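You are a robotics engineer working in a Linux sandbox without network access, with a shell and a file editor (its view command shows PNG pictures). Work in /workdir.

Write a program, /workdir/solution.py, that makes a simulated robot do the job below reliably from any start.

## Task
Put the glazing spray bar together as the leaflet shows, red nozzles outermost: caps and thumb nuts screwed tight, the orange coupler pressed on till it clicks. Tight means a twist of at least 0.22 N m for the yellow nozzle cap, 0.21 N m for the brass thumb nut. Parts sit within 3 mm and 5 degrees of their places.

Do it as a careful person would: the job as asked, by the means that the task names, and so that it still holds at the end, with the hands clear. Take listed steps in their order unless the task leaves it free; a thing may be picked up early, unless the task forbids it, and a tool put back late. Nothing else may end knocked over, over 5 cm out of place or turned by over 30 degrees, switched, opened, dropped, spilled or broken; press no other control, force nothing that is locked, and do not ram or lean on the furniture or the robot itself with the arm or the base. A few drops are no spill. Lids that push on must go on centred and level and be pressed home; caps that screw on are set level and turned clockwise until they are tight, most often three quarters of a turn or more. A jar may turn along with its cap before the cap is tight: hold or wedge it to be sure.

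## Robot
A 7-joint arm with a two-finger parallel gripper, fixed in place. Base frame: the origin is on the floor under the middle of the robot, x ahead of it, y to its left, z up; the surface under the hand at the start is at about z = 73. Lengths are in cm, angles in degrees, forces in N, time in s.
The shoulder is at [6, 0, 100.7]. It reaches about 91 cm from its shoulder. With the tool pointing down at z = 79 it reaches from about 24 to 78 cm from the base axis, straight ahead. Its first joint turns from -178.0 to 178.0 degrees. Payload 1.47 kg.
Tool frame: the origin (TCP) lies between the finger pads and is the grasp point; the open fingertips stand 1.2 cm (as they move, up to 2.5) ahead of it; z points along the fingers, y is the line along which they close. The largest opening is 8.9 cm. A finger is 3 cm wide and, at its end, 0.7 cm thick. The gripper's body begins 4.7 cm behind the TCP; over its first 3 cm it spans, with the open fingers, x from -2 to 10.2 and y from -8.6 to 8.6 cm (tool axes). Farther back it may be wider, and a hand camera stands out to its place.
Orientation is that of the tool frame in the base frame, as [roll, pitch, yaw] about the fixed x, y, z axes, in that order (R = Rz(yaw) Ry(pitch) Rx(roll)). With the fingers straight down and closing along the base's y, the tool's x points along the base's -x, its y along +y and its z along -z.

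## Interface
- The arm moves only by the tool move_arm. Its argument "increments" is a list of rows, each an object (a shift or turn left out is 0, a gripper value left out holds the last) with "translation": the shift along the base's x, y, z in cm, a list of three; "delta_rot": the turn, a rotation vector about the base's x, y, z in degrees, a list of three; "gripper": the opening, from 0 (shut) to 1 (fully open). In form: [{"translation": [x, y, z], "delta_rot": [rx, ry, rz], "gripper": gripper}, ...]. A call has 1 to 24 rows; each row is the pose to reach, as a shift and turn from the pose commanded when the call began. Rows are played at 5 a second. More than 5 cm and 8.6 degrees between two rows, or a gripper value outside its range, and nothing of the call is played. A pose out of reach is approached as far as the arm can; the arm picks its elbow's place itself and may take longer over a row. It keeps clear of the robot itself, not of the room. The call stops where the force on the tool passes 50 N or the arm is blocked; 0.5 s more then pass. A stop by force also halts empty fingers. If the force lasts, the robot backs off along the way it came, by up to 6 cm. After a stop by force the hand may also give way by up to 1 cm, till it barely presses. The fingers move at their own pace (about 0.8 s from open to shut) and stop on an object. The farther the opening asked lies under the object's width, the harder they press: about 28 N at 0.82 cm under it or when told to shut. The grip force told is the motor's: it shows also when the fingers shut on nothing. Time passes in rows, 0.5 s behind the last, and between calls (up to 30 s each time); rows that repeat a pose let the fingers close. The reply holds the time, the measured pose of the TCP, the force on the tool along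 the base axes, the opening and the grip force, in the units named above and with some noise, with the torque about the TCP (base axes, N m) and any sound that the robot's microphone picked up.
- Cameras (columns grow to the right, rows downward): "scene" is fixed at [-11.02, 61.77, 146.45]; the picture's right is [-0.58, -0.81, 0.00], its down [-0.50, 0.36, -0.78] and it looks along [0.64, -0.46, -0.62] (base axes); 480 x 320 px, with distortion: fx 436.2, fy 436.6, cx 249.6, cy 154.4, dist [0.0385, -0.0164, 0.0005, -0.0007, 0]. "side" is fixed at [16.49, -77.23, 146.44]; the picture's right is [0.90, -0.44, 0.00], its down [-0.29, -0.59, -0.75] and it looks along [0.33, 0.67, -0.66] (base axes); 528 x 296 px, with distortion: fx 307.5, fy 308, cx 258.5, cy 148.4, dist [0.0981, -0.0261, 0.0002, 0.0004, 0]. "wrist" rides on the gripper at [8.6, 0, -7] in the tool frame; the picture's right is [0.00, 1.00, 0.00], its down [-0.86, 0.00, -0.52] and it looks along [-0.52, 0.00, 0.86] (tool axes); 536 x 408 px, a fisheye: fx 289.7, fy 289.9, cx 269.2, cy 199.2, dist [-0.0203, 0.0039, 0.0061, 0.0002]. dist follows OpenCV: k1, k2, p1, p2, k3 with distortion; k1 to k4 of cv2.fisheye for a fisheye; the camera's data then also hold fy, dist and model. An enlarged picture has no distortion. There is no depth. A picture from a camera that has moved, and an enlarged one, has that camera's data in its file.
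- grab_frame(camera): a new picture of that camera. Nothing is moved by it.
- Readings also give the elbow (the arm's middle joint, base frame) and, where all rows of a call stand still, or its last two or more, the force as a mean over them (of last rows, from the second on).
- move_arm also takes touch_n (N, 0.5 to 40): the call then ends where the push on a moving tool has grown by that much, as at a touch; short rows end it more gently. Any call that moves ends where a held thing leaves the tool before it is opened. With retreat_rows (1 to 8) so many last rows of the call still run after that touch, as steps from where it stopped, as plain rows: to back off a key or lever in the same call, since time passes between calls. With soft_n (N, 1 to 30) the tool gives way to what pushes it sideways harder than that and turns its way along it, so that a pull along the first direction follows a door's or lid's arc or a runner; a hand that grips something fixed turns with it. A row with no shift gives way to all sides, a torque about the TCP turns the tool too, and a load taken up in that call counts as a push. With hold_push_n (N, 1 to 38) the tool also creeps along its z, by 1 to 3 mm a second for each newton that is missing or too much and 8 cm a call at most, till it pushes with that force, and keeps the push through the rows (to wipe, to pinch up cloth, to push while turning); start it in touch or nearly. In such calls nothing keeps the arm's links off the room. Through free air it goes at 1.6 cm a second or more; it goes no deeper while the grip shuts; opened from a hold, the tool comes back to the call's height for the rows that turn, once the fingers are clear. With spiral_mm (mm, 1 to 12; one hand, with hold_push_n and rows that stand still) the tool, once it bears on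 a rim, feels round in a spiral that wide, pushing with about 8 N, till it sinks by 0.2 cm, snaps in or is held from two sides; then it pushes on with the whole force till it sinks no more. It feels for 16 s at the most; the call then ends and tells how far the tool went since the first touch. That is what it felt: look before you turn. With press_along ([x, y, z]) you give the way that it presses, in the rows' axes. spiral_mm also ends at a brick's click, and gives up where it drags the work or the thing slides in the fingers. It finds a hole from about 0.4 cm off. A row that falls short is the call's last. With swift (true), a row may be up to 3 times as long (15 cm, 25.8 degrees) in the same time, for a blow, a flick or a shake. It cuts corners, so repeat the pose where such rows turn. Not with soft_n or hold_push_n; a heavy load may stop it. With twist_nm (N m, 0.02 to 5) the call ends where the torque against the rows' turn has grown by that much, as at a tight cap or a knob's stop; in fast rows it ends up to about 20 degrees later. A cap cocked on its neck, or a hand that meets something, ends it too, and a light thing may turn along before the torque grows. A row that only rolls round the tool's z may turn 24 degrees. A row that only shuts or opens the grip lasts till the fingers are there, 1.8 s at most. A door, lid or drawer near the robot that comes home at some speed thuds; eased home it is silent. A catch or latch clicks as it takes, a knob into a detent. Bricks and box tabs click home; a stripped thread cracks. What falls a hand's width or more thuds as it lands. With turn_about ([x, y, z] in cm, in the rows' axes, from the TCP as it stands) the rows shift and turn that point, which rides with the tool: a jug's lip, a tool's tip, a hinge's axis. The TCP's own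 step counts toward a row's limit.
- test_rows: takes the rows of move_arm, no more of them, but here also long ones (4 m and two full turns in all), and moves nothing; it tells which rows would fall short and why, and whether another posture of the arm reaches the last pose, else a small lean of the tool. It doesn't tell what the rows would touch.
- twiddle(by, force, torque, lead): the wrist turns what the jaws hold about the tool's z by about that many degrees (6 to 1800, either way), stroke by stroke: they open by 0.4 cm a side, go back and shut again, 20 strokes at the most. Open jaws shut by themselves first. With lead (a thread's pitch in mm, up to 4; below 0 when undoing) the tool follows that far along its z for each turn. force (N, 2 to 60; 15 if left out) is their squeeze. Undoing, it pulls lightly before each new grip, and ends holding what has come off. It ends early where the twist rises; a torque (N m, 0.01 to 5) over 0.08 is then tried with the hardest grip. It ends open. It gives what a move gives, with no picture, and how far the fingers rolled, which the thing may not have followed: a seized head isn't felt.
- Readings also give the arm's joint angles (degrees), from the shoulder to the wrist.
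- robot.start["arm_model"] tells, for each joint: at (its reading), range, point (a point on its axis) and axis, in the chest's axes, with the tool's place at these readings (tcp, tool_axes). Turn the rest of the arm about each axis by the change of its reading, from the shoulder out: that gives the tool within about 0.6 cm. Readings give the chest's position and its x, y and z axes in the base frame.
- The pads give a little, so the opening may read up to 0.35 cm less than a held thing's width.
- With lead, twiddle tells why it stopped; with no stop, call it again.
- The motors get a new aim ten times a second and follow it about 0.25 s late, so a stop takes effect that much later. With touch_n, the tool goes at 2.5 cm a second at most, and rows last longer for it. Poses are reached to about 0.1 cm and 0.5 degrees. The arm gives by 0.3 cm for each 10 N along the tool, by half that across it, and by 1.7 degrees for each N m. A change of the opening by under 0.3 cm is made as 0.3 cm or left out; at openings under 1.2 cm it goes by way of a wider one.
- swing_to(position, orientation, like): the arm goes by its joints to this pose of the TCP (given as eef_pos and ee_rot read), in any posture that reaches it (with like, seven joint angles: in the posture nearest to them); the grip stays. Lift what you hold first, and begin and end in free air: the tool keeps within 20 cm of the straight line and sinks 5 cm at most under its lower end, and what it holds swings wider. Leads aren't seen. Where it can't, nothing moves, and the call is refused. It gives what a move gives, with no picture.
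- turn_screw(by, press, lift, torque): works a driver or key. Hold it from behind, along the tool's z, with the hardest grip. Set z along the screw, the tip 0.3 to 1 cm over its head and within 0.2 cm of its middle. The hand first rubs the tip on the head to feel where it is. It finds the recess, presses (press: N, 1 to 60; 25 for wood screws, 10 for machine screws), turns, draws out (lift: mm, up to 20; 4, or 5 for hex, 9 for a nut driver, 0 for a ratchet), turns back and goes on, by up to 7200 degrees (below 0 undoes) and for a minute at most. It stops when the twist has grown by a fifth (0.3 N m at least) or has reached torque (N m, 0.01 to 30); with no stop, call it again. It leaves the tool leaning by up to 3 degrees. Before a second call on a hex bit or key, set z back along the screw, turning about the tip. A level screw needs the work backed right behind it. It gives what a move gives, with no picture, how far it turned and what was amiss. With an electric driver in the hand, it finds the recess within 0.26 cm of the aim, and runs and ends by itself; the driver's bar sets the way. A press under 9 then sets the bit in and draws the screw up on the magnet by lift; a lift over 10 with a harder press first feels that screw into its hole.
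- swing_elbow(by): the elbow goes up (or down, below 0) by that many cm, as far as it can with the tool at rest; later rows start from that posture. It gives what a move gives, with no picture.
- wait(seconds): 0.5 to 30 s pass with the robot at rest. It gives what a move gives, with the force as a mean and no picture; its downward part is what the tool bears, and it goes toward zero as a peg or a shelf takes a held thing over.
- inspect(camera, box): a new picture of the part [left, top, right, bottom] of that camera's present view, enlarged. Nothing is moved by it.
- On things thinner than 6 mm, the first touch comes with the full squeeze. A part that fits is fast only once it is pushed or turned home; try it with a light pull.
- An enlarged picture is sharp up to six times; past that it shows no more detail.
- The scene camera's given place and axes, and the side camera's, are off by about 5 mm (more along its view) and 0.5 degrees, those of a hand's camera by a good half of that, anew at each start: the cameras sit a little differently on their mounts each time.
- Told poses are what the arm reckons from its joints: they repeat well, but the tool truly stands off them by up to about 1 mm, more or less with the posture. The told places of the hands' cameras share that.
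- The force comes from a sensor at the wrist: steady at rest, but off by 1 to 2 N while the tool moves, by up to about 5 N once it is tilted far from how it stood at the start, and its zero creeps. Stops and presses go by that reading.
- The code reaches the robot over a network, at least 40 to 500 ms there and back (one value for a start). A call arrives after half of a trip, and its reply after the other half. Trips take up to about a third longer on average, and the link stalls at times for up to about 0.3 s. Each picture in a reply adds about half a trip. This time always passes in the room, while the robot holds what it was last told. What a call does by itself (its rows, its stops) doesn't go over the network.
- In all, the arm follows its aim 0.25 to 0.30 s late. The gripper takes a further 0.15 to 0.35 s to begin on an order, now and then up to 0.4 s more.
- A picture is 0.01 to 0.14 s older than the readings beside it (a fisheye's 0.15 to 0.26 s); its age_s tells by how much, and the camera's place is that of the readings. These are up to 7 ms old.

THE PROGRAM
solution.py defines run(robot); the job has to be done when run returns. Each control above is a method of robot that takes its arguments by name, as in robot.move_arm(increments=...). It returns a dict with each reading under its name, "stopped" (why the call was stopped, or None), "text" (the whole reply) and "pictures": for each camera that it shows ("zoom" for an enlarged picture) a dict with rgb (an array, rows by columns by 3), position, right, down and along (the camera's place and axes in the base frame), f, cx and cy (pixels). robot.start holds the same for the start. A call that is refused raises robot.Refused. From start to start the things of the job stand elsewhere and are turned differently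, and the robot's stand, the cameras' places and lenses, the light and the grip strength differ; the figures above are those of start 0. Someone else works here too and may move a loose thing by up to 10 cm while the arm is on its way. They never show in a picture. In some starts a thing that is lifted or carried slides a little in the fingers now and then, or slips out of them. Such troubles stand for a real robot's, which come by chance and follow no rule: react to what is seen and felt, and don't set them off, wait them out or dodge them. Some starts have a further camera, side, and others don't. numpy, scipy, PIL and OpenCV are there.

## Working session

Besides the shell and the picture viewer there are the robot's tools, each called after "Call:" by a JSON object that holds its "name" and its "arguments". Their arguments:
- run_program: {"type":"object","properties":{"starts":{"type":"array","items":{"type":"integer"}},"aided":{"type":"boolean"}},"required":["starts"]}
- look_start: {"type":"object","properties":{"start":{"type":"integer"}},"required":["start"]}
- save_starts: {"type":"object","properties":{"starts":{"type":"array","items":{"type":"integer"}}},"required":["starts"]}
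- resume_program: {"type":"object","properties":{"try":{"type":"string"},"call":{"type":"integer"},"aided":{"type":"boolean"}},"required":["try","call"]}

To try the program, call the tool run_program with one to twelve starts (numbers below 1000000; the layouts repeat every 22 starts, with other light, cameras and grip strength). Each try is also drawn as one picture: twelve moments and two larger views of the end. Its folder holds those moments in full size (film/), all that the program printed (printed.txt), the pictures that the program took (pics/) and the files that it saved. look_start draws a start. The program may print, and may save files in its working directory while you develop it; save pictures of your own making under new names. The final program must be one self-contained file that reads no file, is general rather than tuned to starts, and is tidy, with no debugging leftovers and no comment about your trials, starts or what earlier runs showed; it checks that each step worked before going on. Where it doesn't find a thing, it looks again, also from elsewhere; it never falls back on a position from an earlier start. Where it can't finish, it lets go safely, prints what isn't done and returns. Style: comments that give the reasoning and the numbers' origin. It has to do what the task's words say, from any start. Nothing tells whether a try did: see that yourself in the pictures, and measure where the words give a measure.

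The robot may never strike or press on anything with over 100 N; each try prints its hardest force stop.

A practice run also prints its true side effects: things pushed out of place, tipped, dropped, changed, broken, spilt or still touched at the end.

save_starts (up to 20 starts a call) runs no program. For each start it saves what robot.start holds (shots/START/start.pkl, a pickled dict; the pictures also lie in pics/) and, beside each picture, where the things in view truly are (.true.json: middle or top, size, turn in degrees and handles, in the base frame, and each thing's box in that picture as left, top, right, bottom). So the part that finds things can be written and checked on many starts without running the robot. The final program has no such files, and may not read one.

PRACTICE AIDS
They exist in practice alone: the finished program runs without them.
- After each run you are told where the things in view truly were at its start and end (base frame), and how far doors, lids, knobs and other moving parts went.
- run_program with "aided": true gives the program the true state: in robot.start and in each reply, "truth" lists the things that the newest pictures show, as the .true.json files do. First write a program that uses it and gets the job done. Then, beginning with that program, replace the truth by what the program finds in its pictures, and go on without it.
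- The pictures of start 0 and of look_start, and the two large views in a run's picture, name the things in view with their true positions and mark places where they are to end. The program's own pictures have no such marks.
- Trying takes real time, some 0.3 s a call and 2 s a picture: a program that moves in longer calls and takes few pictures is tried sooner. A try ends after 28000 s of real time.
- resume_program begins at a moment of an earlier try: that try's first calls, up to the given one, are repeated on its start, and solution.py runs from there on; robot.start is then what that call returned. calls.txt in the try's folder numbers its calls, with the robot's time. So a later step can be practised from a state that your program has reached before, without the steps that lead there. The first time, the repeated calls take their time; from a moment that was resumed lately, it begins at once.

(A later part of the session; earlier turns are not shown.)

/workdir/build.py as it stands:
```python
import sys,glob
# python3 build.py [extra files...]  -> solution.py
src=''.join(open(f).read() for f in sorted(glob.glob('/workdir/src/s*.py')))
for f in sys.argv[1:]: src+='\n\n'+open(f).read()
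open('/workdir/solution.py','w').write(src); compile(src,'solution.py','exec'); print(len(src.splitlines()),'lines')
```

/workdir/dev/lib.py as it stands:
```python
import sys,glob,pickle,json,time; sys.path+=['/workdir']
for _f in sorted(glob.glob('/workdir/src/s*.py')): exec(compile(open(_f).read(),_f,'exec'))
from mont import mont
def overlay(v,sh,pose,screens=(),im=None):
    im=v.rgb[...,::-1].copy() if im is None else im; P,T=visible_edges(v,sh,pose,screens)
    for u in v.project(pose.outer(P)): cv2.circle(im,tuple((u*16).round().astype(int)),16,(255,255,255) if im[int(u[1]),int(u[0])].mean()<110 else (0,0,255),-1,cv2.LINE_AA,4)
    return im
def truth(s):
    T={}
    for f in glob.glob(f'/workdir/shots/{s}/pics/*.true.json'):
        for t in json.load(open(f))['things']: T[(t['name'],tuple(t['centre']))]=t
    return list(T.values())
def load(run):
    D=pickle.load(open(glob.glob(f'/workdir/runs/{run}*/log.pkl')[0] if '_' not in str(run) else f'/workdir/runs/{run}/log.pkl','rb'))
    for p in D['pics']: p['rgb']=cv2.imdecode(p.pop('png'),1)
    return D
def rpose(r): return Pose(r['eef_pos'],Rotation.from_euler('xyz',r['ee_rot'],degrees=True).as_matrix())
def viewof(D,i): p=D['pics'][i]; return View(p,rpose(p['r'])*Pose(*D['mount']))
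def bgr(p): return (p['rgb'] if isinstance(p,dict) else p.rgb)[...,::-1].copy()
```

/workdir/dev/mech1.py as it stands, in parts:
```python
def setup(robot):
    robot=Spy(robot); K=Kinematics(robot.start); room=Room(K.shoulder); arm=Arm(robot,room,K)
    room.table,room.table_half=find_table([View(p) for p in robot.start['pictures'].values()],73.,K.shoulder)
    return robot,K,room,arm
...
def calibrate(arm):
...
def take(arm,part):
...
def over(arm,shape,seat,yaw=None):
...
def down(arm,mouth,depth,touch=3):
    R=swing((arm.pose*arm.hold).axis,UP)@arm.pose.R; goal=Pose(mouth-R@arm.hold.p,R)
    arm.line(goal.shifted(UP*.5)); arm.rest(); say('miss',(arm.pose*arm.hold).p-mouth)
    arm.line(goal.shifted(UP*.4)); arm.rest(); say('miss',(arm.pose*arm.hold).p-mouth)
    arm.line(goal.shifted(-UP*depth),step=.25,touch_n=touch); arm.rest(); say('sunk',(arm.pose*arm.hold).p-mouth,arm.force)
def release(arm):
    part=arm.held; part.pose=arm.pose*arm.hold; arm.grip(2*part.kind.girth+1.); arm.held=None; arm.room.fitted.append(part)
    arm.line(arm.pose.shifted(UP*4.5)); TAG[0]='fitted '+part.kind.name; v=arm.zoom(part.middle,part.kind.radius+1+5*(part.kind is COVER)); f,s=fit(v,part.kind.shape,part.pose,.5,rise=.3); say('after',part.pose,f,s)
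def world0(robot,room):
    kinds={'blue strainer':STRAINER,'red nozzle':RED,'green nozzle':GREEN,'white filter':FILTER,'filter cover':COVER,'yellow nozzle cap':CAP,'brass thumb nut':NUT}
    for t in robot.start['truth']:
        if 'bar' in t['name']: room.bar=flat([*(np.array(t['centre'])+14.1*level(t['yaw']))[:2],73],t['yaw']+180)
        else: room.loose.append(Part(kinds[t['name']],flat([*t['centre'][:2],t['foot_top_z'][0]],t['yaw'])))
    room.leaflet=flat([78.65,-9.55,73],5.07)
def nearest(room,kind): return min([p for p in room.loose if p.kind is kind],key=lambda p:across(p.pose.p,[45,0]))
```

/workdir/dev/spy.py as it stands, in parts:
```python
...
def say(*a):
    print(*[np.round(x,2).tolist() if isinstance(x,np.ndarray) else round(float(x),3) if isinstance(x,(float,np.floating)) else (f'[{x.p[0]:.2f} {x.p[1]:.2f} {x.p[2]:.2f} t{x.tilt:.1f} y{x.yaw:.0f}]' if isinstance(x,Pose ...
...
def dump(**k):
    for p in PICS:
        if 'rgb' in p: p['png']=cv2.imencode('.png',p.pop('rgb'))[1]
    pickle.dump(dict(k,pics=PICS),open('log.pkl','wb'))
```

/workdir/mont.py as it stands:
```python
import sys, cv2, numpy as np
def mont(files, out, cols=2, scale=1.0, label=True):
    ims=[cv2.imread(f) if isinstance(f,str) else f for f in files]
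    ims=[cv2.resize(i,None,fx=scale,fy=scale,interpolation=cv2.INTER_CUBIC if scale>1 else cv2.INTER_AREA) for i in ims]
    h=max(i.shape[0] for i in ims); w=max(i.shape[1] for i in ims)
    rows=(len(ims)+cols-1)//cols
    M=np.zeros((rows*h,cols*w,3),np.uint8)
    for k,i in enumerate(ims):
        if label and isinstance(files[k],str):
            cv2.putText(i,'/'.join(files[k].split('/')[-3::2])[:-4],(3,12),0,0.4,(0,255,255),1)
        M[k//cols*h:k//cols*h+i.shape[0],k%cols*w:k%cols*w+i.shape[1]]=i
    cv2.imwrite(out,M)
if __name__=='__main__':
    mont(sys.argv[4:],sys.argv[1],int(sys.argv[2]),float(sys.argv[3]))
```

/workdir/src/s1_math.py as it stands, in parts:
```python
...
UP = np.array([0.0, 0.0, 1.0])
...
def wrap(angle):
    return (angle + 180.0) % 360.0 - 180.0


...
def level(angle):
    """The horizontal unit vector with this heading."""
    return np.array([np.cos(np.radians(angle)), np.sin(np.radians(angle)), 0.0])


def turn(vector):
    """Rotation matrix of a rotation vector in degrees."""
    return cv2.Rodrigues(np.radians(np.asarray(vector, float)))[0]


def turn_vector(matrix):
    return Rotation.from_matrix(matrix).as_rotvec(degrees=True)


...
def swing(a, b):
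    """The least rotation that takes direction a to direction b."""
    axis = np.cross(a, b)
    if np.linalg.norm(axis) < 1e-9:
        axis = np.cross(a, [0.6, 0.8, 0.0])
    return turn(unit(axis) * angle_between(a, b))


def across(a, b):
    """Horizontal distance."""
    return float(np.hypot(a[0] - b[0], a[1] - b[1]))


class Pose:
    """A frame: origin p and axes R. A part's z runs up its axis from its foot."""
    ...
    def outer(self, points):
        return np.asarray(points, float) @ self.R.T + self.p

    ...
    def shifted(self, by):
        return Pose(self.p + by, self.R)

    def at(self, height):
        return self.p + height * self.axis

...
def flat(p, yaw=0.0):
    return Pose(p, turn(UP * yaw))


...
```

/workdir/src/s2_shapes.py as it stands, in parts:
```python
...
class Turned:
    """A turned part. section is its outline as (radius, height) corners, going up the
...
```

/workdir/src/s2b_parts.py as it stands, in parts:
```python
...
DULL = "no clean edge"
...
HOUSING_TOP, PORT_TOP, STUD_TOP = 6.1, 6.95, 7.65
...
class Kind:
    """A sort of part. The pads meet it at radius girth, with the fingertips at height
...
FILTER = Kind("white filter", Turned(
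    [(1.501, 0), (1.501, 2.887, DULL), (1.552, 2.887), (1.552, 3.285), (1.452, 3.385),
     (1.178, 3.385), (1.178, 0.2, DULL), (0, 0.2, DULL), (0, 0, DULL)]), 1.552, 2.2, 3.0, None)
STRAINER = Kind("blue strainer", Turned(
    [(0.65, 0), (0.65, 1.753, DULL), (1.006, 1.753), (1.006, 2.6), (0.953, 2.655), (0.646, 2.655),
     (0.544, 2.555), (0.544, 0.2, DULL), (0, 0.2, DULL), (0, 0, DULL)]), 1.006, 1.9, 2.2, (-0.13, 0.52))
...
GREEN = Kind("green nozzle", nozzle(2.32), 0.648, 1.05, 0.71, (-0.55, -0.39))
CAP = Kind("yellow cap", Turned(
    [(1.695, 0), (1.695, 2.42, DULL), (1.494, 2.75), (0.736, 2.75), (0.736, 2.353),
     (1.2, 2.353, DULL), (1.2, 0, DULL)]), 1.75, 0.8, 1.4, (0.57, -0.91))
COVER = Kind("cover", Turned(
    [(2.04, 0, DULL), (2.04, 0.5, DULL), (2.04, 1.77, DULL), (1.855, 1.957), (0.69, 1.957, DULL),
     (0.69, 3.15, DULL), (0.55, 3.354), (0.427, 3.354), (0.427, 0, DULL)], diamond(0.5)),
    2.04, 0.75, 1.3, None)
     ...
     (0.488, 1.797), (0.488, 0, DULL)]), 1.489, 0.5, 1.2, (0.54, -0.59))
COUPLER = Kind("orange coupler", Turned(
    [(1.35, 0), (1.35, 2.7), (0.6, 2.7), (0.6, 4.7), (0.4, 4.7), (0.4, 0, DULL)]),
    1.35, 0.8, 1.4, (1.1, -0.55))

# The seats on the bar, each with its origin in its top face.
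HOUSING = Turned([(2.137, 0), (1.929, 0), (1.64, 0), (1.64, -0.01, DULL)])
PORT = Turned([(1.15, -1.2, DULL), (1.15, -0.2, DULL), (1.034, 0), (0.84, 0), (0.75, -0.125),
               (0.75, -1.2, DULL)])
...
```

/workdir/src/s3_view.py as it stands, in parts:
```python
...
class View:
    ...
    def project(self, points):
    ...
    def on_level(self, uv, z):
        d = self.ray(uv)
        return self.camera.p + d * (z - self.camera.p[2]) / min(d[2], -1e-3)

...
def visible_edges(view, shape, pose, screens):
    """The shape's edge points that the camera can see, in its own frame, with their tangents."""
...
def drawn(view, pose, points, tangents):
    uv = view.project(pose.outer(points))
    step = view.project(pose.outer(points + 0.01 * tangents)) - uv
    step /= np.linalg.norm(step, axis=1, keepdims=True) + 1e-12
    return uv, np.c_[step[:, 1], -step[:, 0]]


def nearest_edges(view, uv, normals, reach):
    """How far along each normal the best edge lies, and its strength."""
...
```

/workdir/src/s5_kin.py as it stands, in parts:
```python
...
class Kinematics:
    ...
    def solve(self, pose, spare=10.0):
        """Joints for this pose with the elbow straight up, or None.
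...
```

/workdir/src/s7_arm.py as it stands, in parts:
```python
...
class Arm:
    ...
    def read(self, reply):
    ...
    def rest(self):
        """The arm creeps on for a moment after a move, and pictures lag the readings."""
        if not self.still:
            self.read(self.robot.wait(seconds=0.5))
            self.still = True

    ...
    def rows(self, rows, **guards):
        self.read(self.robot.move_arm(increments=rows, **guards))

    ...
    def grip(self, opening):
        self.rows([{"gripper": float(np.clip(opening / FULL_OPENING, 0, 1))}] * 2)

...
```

```bash
cd /workdir && grep -v "pic \|swing_to" runs/007_start0/log.txt | cut -c1-170; cat > tmp/q.py <<'E'
import sys; sys.path+=['dev']
from lib import *
D=load('007'); P=D['pics']
mont([bgr(p) for p in P if p['tag'] not in('ring',)],'tmp/a.png',7,.5)
E
python3 tmp/q.py
```

```text
ring [57.66 -14.73 79.29 t0.0 y0] 0.87
ring [57.64 -14.76 79.23 t0.1 y-0] 0.753
ring [57.65 -14.78 79.23 t0.0 y-0] 0.82
ring [57.60 -14.76 79.25 t0.1 y-0] 0.776
ring [57.65 -14.76 79.21 t0.1 y-0] 0.809
ring [57.63 -14.75 79.22 t0.1 y-0] 0.799
ring [57.67 -14.71 79.22 t0.0 y0] 0.839
ring [57.68 -14.74 79.22 t0.1 y0] 0.796
ring [57.70 -14.81 79.24 t0.2 y-0] 0.762
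ring [57.63 -14.79 79.26 t0.1 y-0] 0.738
cal [0.06, -0.03, 0.09, -0.03, -0.15, -0.02, 57.67, -14.77, 79.15] res 0.016
   #54 move_arm  [45.28, -10.53, 81.84] w 4.2 gf 0.0 F [0.3, -0.2, 0.0] Tz 0.01
take white filter gap 1.497 [45.30 -10.60 73.00 t0.0 y99] [45.23 -10.61 72.99 t0.4 y99] 0.734
   #57 move_arm  [45.27, -10.68, 79.29] w 4.2 gf 0.0 F [0.1, -0.1, -0.1] Tz 0.01
   #58 move_arm {'touch_n': 4} [45.22, -10.62, 77.66] w 4.2 gf 0.0 F [0.0, 0.0, 0.0] Tz 0.01
   #59 move_arm  [45.19, -10.6, 77.67] w 3.04 gf 27.4 F [0.3, -0.2, 0.1] Tz 0.01
hold [-0.02, 0.02, 4.68]
   #60 move_arm  [45.17, -10.64, 81.68] w 3.04 gf 28.1 F [0.3, -0.1, -0.2] Tz -0.01
held [-0.02, 0.0, 4.68] [-0.08, -0.02, 4.72] [0.05, 0.06, 0.0] 0.619
seat [57.67 -14.77 79.10 t0.0 y0] [57.65 -14.77 79.17 t0.1 y-0] 0.719
   #66 move_arm  [57.59, -14.66, 84.33] w 3.04 gf 27.6 F [0.4, -0.1, -0.2] Tz 0.0
miss [-0.01, 0.0, 0.47]
   #68 move_arm  [57.58, -14.69, 84.25] w 3.04 gf 28.3 F [0.2, -0.2, -0.2] Tz 0.0
miss [-0.01, 0.03, 0.37]
   #70 move_arm {'touch_n': 3} [57.58, -14.73, 82.26] w 3.04 gf 28.1 F [0.9, -0.7, -2.5] Tz 0.02 STOP stopped in row 10: the force on the tool changed by as much as was a
sunk [0.01, -0.0, -1.55] [0.2, -0.4, -2.3]
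   #72 move_arm  [57.61, -14.75, 82.43] w 4.12 gf 0.0 F [0.1, 0.0, -0.2] Tz 0.0
   #73 move_arm  [57.52, -14.69, 86.92] w 4.12 gf 0.0 F [0.1, 0.0, -0.2] Tz 0.0
after [57.66 -14.78 77.62 t0.3 y98] [57.62 -14.73 77.72 t0.4 y98] 0.574
   #78 move_arm  [57.4, 19.92, 81.12] w 3.12 gf 0.0 F [0.4, -0.1, 0.0] Tz 0.0
take blue strainer gap 1.35 [57.40 19.90 73.00 t0.0 y-125] [57.69 18.76 72.98 t0.1 y-125] 0.198
   #81 move_arm  [57.64, 18.73, 78.63] w 3.12 gf 0.1 F [0.3, -0.2, -0.1] Tz 0.02
   #82 move_arm {'touch_n': 4} [57.72, 18.77, 77.35] w 3.12 gf 0.1 F [0.3, -0.2, -0.1] Tz 0.01
   #83 move_arm  [57.71, 18.77, 77.35] w 0.0 gf 20.0 F [0.3, 0.0, -0.2] Tz 0.0
hold [-0.01, -0.01, 4.37]
   #84 move_arm  [57.74, 18.79, 81.36] w 0.0 gf 20.0 F [0.2, -0.2, -0.3] Tz -0.01
held [-0.01, 0.0, 4.37] [0.19, 0.22, 4.44] [1.12, -0.28, -0.0] 0.27
seat [57.93 0.23 79.95 t0.0 y0] [57.89 0.21 79.90 t0.4 y-0] 0.812
   #90 move_arm  [57.54, 0.15, 84.85] w 0.0 gf 20.6 F [0.3, 0.0, -0.2] Tz 0.02
miss [-0.04, 0.07, 0.5]
   #92 move_arm  [57.54, 0.12, 84.75] w 0.0 gf 20.8 F [0.3, -0.2, -0.1] Tz 0.01
miss [0.07, -0.04, 0.4]
   #94 move_arm {'touch_n': 3} [57.49, 0.11, 82.36] w 0.0 gf 20.0 F [-0.4, -0.1, 1.2] Tz 0.01
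sunk [-0.06, 0.05, -1.98] [-0.2, 0.0, 0.9]
   #96 move_arm  [57.49, 0.09, 82.33] w 3.0 gf 0.1 F [0.2, 0.0, -0.1] Tz 0.0
   #97 move_arm  [57.48, 0.07, 86.86] w 3.0 gf 0.1 F [0.2, -0.2, -0.3] Tz -0.01
after [57.83 0.25 77.92 t0.2 y-146] [58.07 0.73 77.87 t0.3 y-146] 0.323
   #102 move_arm  [46.86, -1.62, 80.83] w 2.4 gf 0.1 F [0.3, -0.2, -0.1] Tz 0.0
take green nozzle gap 1.5 [46.90 -1.60 73.00 t0.0 y128] [46.88 -1.56 73.14 t0.5 y128] 0.857
   #105 move_arm  [46.82, -1.55, 78.36] w 2.4 gf 0.1 F [0.2, 0.0, 0.1] Tz 0.01
   #106 move_arm {'touch_n': 4} [46.92, -1.51, 76.73] w 2.4 gf 0.0 F [0.2, -0.1, -0.2] Tz 0.01
   #107 move_arm  [47.0, -1.61, 76.76] w 1.32 gf 28.0 F [0.2, 0.0, 0.0] Tz 0.01
hold [0.01, -0.13, 3.62]
   #108 move_arm  [46.98, -1.59, 80.75] w 1.32 gf 28.2 F [0.2, -0.2, -0.3] Tz -0.01
held [0.01, 0.0, 3.62] [-0.04, -0.02, 3.7] [0.74, -0.14, -0.0] 0.647
seat [57.83 0.25 77.92 t0.2 y-146] [58.10 0.74 77.86 t0.2 y-146] 0.355
   #114 move_arm  [58.08, 0.68, 84.81] w 1.32 gf 28.0 F [0.1, -0.2, -0.1] Tz 0.01
miss [0.01, -0.05, 0.56]
   #116 move_arm  [58.06, 0.68, 84.57] w 1.32 gf 27.4 F [0.2, 0.0, -0.1] Tz 0.01
miss [0.02, -0.04, 0.36]
   #118 move_arm {'touch_n': 3} [58.04, 0.76, 83.71] w 1.32 gf 27.9 F [0.2, 0.0, 0.3] Tz 0.01 STOP stopped in row 6: the force on the tool changed by as much as was asked
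sunk [-0.01, 0.03, -0.51] [0.1, 0.1, 0.0]
   #120 move_arm  [58.05, 0.75, 83.71] w 2.28 gf 0.1 F [0.2, 0.2, 0.0] Tz 0.02
   #121 move_arm  [58.04, 0.77, 88.21] w 2.28 gf 0.0 F [0.2, -0.1, -0.1] Tz 0.01
after [58.08 0.75 80.01 t0.2 y131] [58.16 1.28 79.99 t0.3 y131] 0.377
   #126 move_arm  [46.16, 7.3, 81.2] w 4.6 gf 0.0 F [0.3, -0.2, -0.1] Tz 0.0
take yellow cap gap 1.499 [46.20 7.30 73.00 t0.0 y161] [46.16 7.21 72.98 t0.6 y161] 0.783
   #129 move_arm  [46.26, 7.2, 78.62] w 4.6 gf 0.0 F [0.3, -0.4, 0.2] Tz 0.0
   #130 move_arm {'touch_n': 4} [46.05, 7.21, 76.3] w 4.6 gf 0.1 F [0.2, -0.2, 0.3] Tz 0.0
   #131 move_arm  [46.03, 7.2, 76.3] w 3.44 gf 27.9 F [0.2, -0.1, 0.1] Tz 0.0
hold [0.0, 0.13, 3.32]
   #132 move_arm  [46.05, 7.2, 80.23] w 3.44 gf 27.3 F [0.4, -0.1, -0.1] Tz 0.0
held [0.0, 0.0, 3.32] [0.03, -0.01, 3.29] [0.05, 0.15, 0.0] 0.667
seat [58.08 0.75 80.01 t0.2 y131] [58.18 1.19 79.80 t0.3 y131] 0.403
   #138 move_arm  [57.88, 0.16, 85.97] w 3.4 gf 26.4 F [0.3, -0.2, -0.1] Tz 0.0
miss [-0.0, 0.0, 0.57]
   #140 move_arm  [57.86, 0.12, 85.76] w 3.4 gf 26.8 F [0.3, -0.2, -0.2] Tz 0.01
miss [-0.01, -0.01, 0.36]
   #142 move_arm {'touch_n': 3} [57.92, 0.09, 84.46] w 3.4 gf 26.4 F [0.5, -0.2, 0.5] Tz 0.0 STOP stopped in row 8: the force on the tool changed by as much as was asked;
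sunk [-0.03, 0.0, -0.94] [0.1, -0.8, 0.1]
```

View /workdir/tmp/a.png

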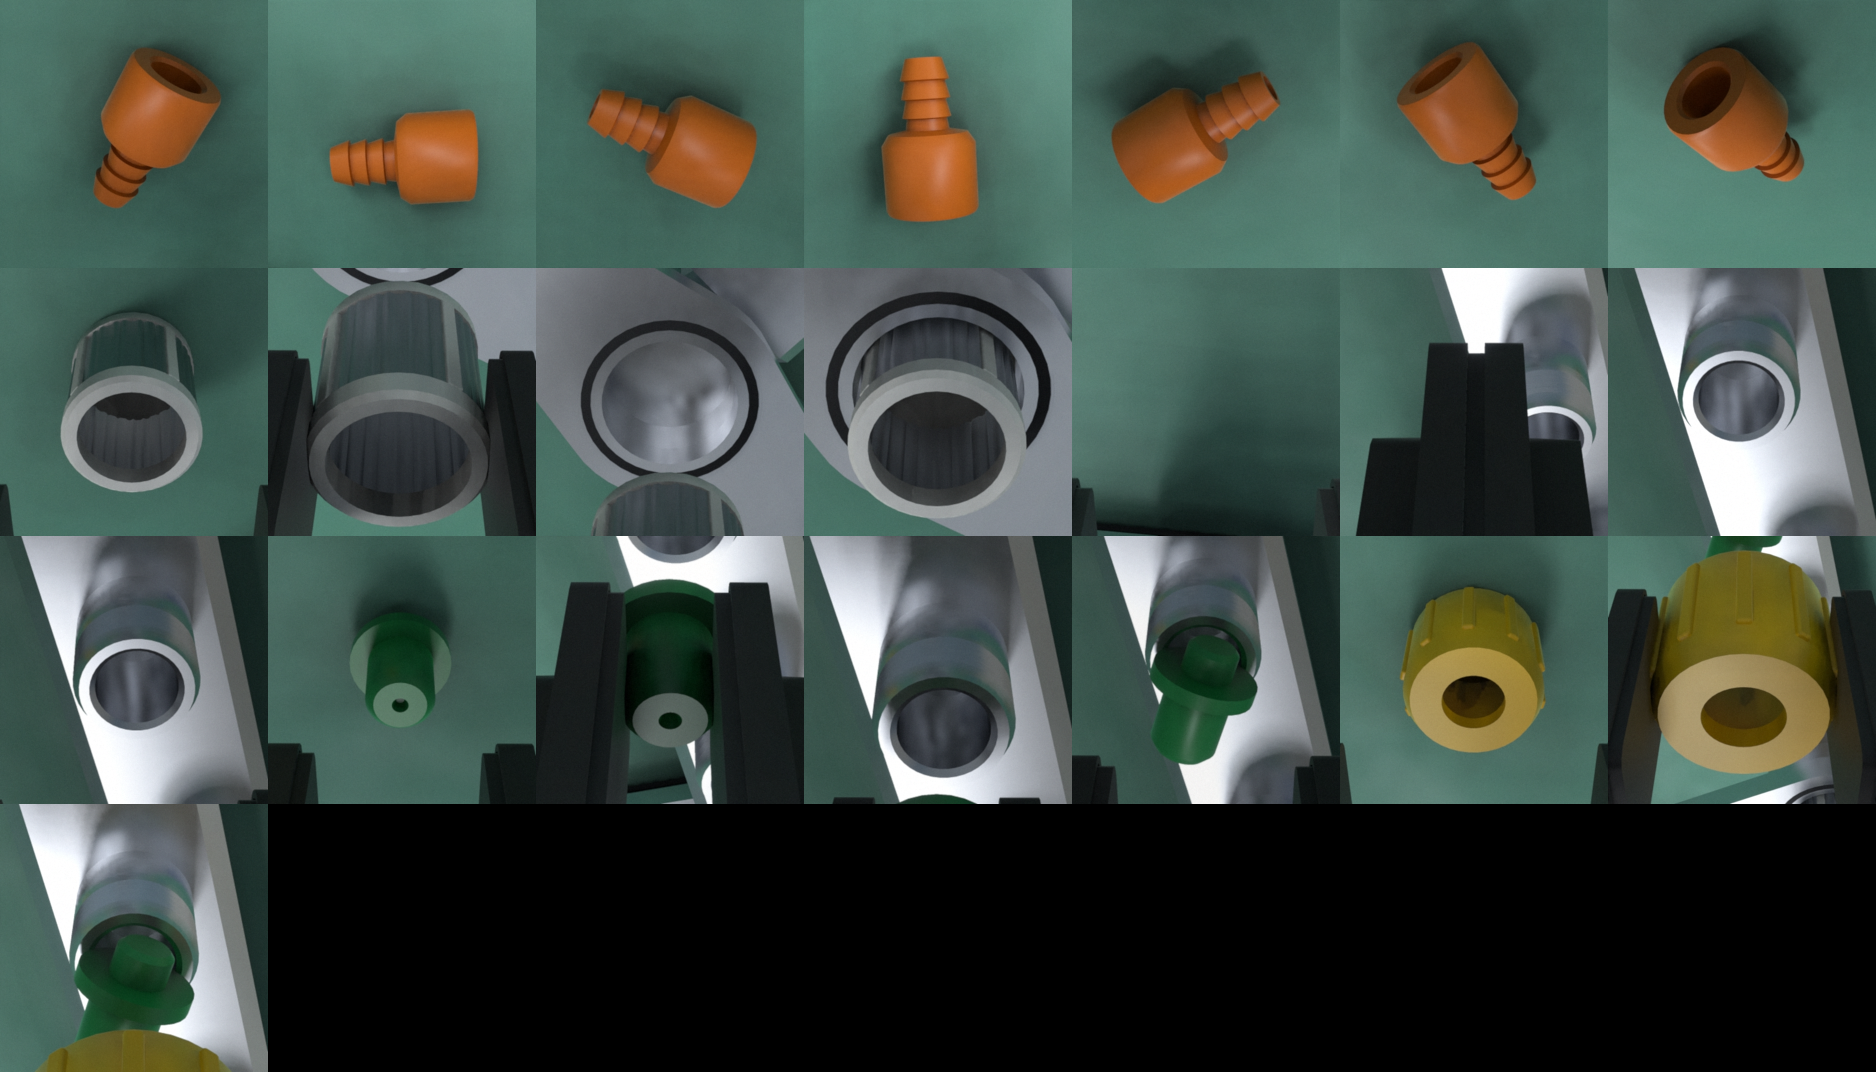

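```bash
cd /workdir && grep -A12 "^after \[57.66" runs/007_start0/log.txt | cut -c1-150; ls runs/007_start0 runs/007_start0/film; sed -n 70,82p runs/007_start0/calls.txt
```

```text
after [57.66 -14.78 77.62 t0.3 y98] [57.62 -14.73 77.72 t0.4 y98] 0.574
   #76 swing_to  [57.43, 19.95, 91.04] w 4.12 gf 0.0 F [0.0, -0.5, -0.2] Tz 0.01
   #77 swing_to  [57.4, 19.91, 81.15] w 4.12 gf 0.0 F [0.7, 0.1, 0.2] Tz 0.0
   #78 move_arm  [57.4, 19.92, 81.12] w 3.12 gf 0.0 F [0.4, -0.1, 0.0] Tz 0.0
   #80 pic 21
take blue strainer gap 1.35 [57.40 19.90 73.00 t0.0 y-125] [57.69 18.76 72.98 t0.1 y-125] 0.198
   #81 move_arm  [57.64, 18.73, 78.63] w 3.12 gf 0.1 F [0.3, -0.2, -0.1] Tz 0.02
   #82 move_arm {'touch_n': 4} [57.72, 18.77, 77.35] w 3.12 gf 0.1 F [0.3, -0.2, -0.1] Tz 0.01
   #83 move_arm  [57.71, 18.77, 77.35] w 0.0 gf 20.0 F [0.3, 0.0, -0.2] Tz 0.0
hold [-0.01, -0.01, 4.37]
   #84 move_arm  [57.74, 18.79, 81.36] w 0.0 gf 20.0 F [0.2, -0.2, -0.3] Tz -0.01
   #85 swing_to  [57.8, 18.73, 91.07] w 0.0 gf 20.6 F [0.1, -0.2, -0.1] Tz 0.0
   #86 swing_to  [57.7, -0.53, 87.82] w 0.0 gf 20.0 F [0.3, 0.0, -0.1] Tz 0.0
runs/007_start0:
calls.txt
film
film.png
log.pkl
log.txt
pics
printed.txt
solution.py

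runs/007_start0/film:
00_0s.png
01_12s.png
02_30s.png
03_43s.png
04_61s.png
05_74s.png
06_90s.png
07_101s.png
08_119s.png
09_134s.png
10_159s.png
11_177s.png
70 87.2 s move_arm
71 88.4 s wait
72 90.0 s move_arm
73 91.3 s move_arm
74 92.5 s wait
75 92.7 s inspect
76 95.6 s swing_to
77 96.8 s swing_to
78 98.4 s move_arm
79 99.7 s wait
80 99.9 s inspect
81 101.3 s move_arm
82 102.5 s move_arm
```

View /workdir/runs/007_start0/film.png

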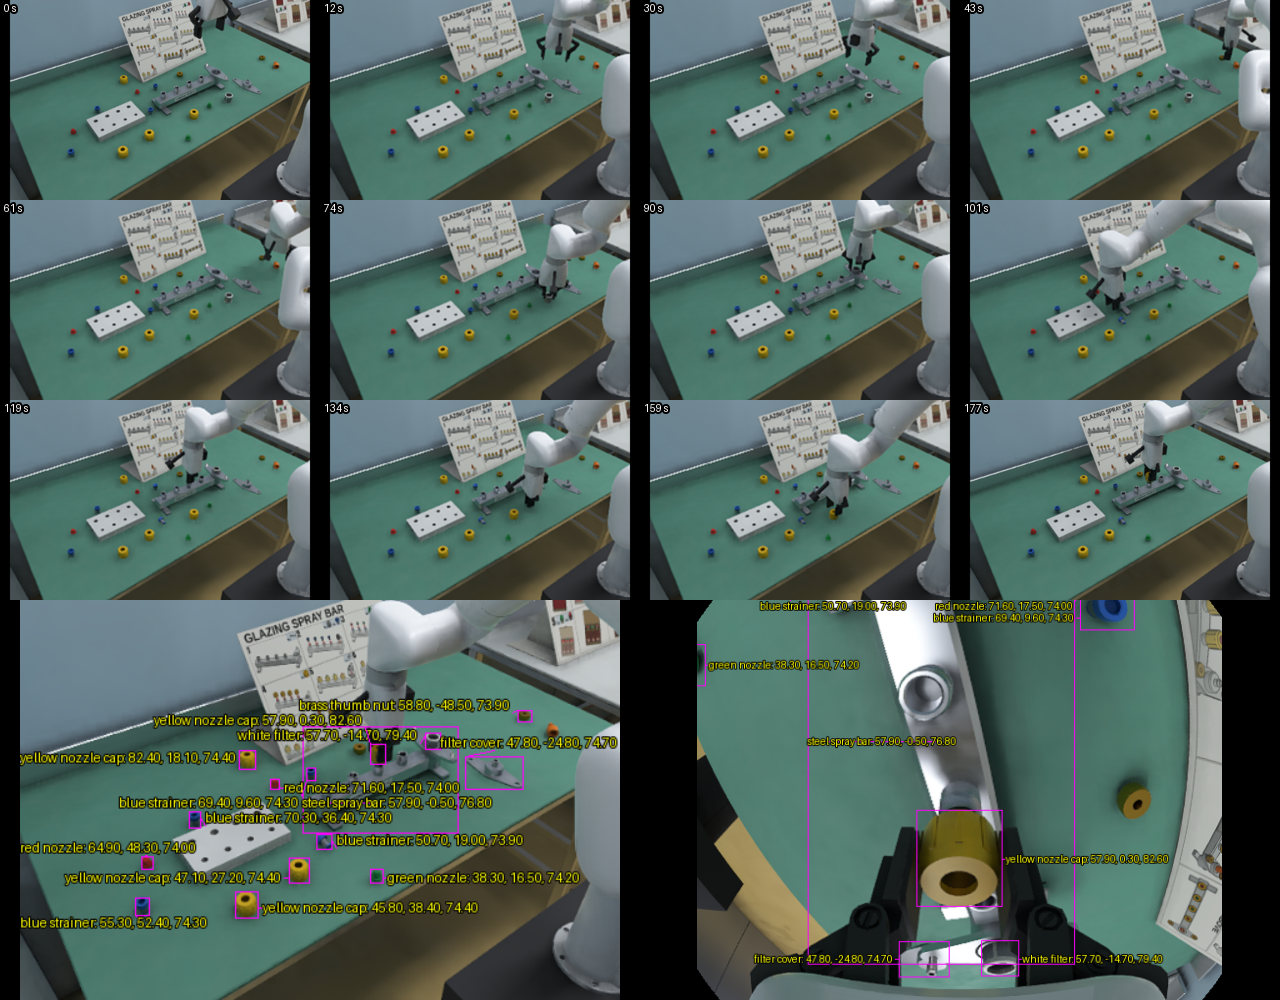

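```bash
cd /workdir
cat > dev/dims2.py <<'E'
import sys; sys.path+=['/workdir/dev']
from lib import *
x_=DULL
def dims(f,a,groups,spread,reaches=(12,9,7,5,4,3,2,2),firm=300,more=None):
    """groups: list of (pose, [views], screens); one pose per group, plus a small shift per view"""
    a=np.array(a,float); a0=a.copy(); poses=[g[0] for g in groups]; prior=list(poses); nv=sum(len(g[1]) for g in groups); sh_=np.zeros((nv,3)); na=len(a); ng=len(groups)
    for reach in reaches:
        sh=Turned(f(a)); rows=[]; vi=0
        for gi,g in enumerate(groups):
            for v in g[1]:
                pose=poses[gi].shifted(sh_[vi]); P,T=visible_edges(v,sh,pose,g[2] if len(g)>2 else ())
                uv,n=drawn(v,pose,P,T); o,s=nearest_edges(v,uv,n,reach); w=s**2/(s**2+.02**2)/(1+(o/(.4*reach))**2)**2
                S=sh.section; rh=np.c_[np.hypot(P[:,0],P[:,1]),P[:,2]]; A,B=S[:-1],S[1:]
                t=np.clip(((rh[:,None]-A)*(B-A)).sum(2)/(((B-A)**2).sum(1)+1e-9),0,1); k=np.linalg.norm(A+t[...,None]*(B-A)-rh[:,None],axis=2).argmin(1); t=t[np.arange(len(k)),k][:,None]
                J=np.zeros((len(P),na+6*ng+3*nv)); W=pose.outer(P); d_=lambda Q:((v.project(Q)-uv)*n).sum(1)*1e3
                for j in range(na):
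                    b=a.copy(); b[j]+=1e-3; dS=np.array([c[:2] for c in f(b)])-S; d=dS[k]*(1-t)+dS[k+1]*t
                    J[:,j]=d_(pose.outer(P+np.c_[P[:,:2]/np.maximum(rh[:,:1],1e-6)*d[:,:1],d[:,1]]))
                for j,e in enumerate(np.eye(3)):
                    J[:,na+6*gi+j]=J[:,na+6*ng+3*vi+j]=d_(W+1e-3*e); J[:,na+6*gi+3+j]=d_(W+1e-3*np.radians(np.cross(e,W-pose.p)))
                rows.append((J,o,w)); vi+=1
        J=np.vstack([r[0] for r in rows]);o=np.concatenate([r[1] for r in rows]);w=np.concatenate([r[2] for r in rows])
        lam=np.r_[np.ones(na)*firm,np.tile(2/np.array(spread)**2,ng),np.ones(3*nv)*2/.03**2]
        g=np.r_[a-a0,np.ravel([np.r_[p.p-q.p,turn_vector(p.R@q.R.T)] for p,q in zip(poses,prior)]),sh_.ravel()]
        st=np.linalg.solve(J.T@(J*w[:,None])+np.diag(lam),J.T@(w*o)-lam*g); a=a+st[:na]; sh_+=st[na+6*ng:].reshape(-1,3)
        poses=[Pose(p.p+st[na+6*i:na+6*i+3],turn(st[na+6*i+3:na+6*i+6])@p.R) for i,p in enumerate(poses)]
    print(a.round(3).tolist(),'dz',np.mean([p.p[2]-q.p[2] for p,q in zip(poses,prior)]).round(3),'shift sd',sh_.std(0).round(3))
    V=[(v,gi) for gi,g in enumerate(groups) for v in g[1]]
    return a,poses,[overlay(v,Turned(f(a)),poses[gi].shifted(s)) for (v,gi),s in zip(V,sh_)]
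E
cat > tmp/q.py <<'E'
import sys; sys.path+=['dev']
from dims2 import *
D=load('007'); V=[viewof(D,i) for i,p in enumerate(D['pics']) if p['tag']=='coupler']
v=V[1]; foot=v.on_level([2*(477-268),2*157],74.3); tip=v.on_level([2*(331-268),2*163],74.3); print(foot,tip,np.linalg.norm(tip-foot))
def f(a):
    r,h1,r2,h2,neck,b0,rb,rn,hb1,hb2,H,rt,bore,cup,cup2,hc,r0=a
    return [(r0,0),(r,h1),(r2,h2),(neck,h2),(neck,b0,x_),(rb,b0),(rn,hb1),(rb,hb1),(rn,hb2),(rb,hb2),(rt,H),(bore,H),(bore,2,x_),(cup,2,x_),(cup,hc),(cup2,0),]
a=[1.33,2.1,1.1,2.45,.5,2.85,.68,.55,3.3,3.8,4.5,.52,.3,.72,.85,.15,1.35]
a,p,ims=dims(f,a,[(Pose(foot,swing(UP,tip-foot)),V)],[1,1,1,9,9,9],reaches=(20,16,12,9,7,5,4,3,3,2,2),firm=30); print(p[0].p,p[0].tilt)
mont([i[60:476,40:496] for i in ims[:4]+ims[4:]],'tmp/a.png',4,1)
E
python3 tmp/q.py
```

```text
[ 48.89490558 -46.97287912  74.3       ] [ 51.9776535  -50.10911688  74.3       ] 4.397649604368642
[1.303, 1.911, 1.095, 2.199, 0.563, 2.631, 0.663, 0.662, 3.13, 3.629, 4.193, 0.49, 0.35, 0.736, 0.841, 0.1, 1.247] dz -0.076 shift sd [0.019 0.015 0.012]
[ 48.99423292 -47.09026984  74.224138  ] 90.01740194655038
```

View /workdir/tmp/a.png

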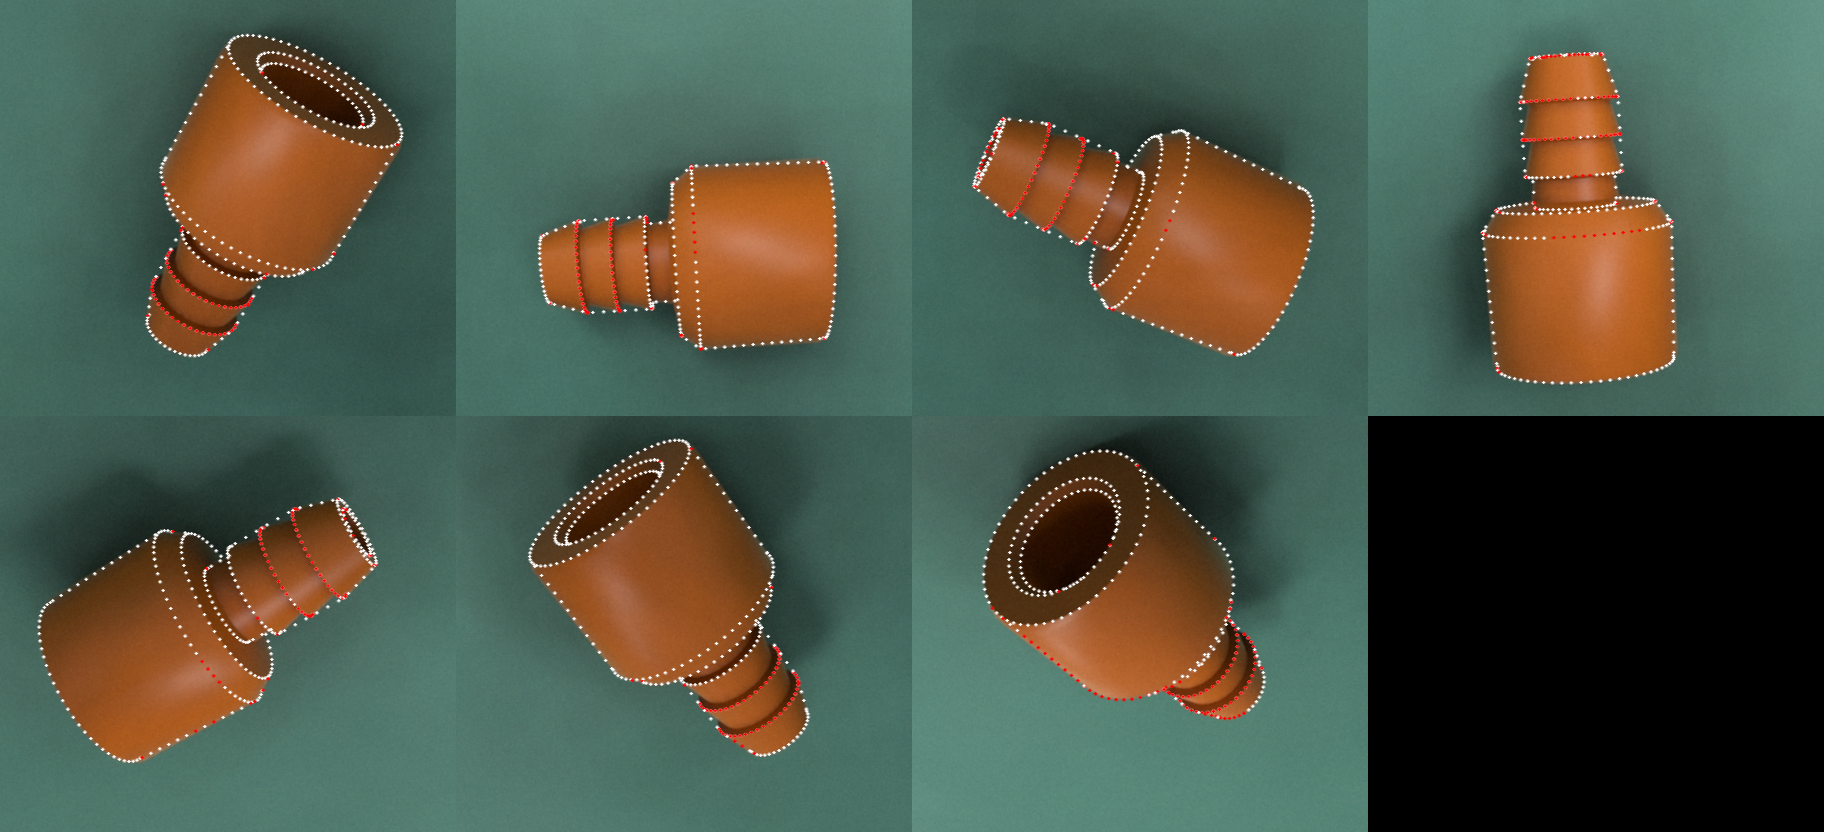

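```bash
cd /workdir && python3 - <<'E'
s=open('src/s2b_parts.py').read()
a=s.index('COUPLER = Kind'); b=s.index('# The seats on the bar')
s=s[:a]+'''COUPLER = Kind("orange coupler", Turned(
    [(1.25, 0), (1.3, 0.05, DULL), (1.3, 1.9, DULL), (1.1, 2.2), (0.56, 2.2), (0.56, 2.63, DULL),
     (0.66, 2.63), (0.56, 3.13, DULL), (0.66, 3.13), (0.56, 3.63, DULL), (0.66, 3.63), (0.49, 4.2),
     (0.35, 4.2), (0.35, 2, DULL), (0.74, 2, DULL), (0.74, 0.1), (0.84, 0)]), 1.3, 0.5, 1.3, (1.1, -0.55))

'''+s[b:]
open('src/s2b_parts.py','w').write(s)
E
cat > dev/t1.py <<'E'
def stroke(arm,by,per=12,**k):
    n=int(np.ceil(abs(by)/per)); y=arm.pose.yaw
    arm.rows([{'delta_rot':[0,0,by*(i+1)/n]} for i in range(n)],**k); say('turned',wrap(arm.pose.yaw-y),'torque',arm.torque,arm.text[:300] if arm.stopped else '')
def run(robot):
    robot,K,room,arm=setup(robot); world0(robot,room)
    room.loose=[p for p in room.loose if across(p.pose.p,[57.4,19.9])>1]
    try:
        calibrate(arm)
        take(arm,nearest(room,FILTER)); t=over(arm,HOUSING,Pose(room.bar.outer([0,0,HOUSING_TOP]))); down(arm,t.p,1.7); release(arm)
        take(arm,nearest(room,STRAINER)); port=over(arm,PORT,Pose(room.bar.outer([15,0,PORT_TOP]))); down(arm,port.p,2.0); release(arm)
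        take(arm,nearest(room,GREEN)); t=over(arm,STRAINER.shape,room.fitted[-1].pose); down(arm,t.at(STRAINER.height),.9); release(arm)
        take(arm,nearest(room,CAP)); t=over(arm,GREEN.shape,room.fitted[-1].pose,yaw=150); down(arm,np.r_[port.p[:2],t.at(GREEN.height)[2]],3.5)
        for i in range(8):
            stroke(arm,-120,hold_push_n=4,twist_nm=.3)
            if arm.stopped: break
            arm.grip(4.5); stroke(arm,120,per=24); arm.grip(0)
        arm.rest(); say('rest torque',arm.torque,arm.force); say('cap foot',(arm.pose*arm.hold).p)
        release(arm)
        cover=nearest(room,COVER); cover.pose=flat(cover.pose.p,cover.pose.yaw)
        take(arm,cover)
    finally: dump(mount=(arm.mount.p,arm.mount.R))
E
python3 build.py dev/spy.py dev/mech1.py dev/t1.py
```

```text
878 lines
```

Call:
{"name": "run_program", "arguments": {"starts": [0], "aided": true}}

```text
start 0: the program ran to its end; ended at 246 s after 165 calls; force stops 0; side effects: spray cover is still touched; picture: runs/008_start0/film.png
truly, at the start (base frame, cm): steel spray bar middle [57.9, -0.5, 76.8], turned -91.0 degrees; blue strainer middle [70.3, 36.4, 74.3], turned 7.0 degrees; red nozzle middle [71.6, 17.5, 74.0], turned -19.0 degrees; blue strainer middle [57.4, 19.9, 74.3], turned -125.0 degrees; green nozzle middle [38.3, 16.5, 74.2], turned 154.0 degrees; blue strainer middle [55.3, 52.4, 74.3], turned 43.0 degrees; green nozzle middle [46.9, -1.6, 74.2], turned 128.0 degrees; blue strainer middle [69.4, 9.6, 74.3], turned -125.0 degrees; red nozzle middle [64.9, 48.3, 74.0], turned -91.0 degrees; white filter middle [45.3, -10.6, 74.7], turned 99.0 degrees; filter cover middle [47.8, -24.8, 74.7], turned -84.0 degrees; yellow nozzle cap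 middle [45.8, 38.4, 74.4], turned -18.0 degrees; yellow nozzle cap middle [46.2, 7.3, 74.4], turned 161.0 degrees; yellow nozzle cap middle [47.1, 27.2, 74.4], turned 74.0 degrees; yellow nozzle cap middle [82.4, 18.1, 74.4], turned 37.0 degrees; brass thumb nut middle [58.8, -48.5, 73.9], turned -142.0 degrees
truly, at the end (base frame, cm): steel spray bar middle [57.9, -0.5, 76.8], turned -91.0 degrees; blue strainer middle [70.3, 36.4, 74.3], turned 7.0 degrees; red nozzle middle [71.6, 17.5, 74.0], turned -19.0 degrees; blue strainer middle [57.4, 19.9, 74.3], turned -125.0 degrees; green nozzle middle [38.3, 16.5, 74.2], turned 154.0 degrees; blue strainer middle [55.3, 52.4, 74.3], turned 43.0 degrees; green nozzle middle [58.0, 0.2, 81.5], turned 131.0 degrees; blue strainer middle [58.0, 0.2, 79.5], turned -131.0 degrees; red nozzle middle [64.9, 48.3, 74.0], turned -91.0 degrees; white filter middle [40.0, -2.6, 74.7], turned 97.0 degrees; filter cover middle [47.8, -24.8, 78.7], turned -84.0 degrees; yellow nozzle cap middle [45.8, 38.4, 74.4], turned -18.0 degrees; yellow nozzle cap middle [57.9, 0.3, 80.3], turned -149.0 degrees; yellow nozzle cap middle [47.1, 27.2, 74.4], turned 74.0 degrees; yellow nozzle cap middle [82.4, 18.1, 74.4], turned 37.0 degrees; brass thumb nut middle [58.8, -48.5, 73.9], turned -142.0 degrees
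```

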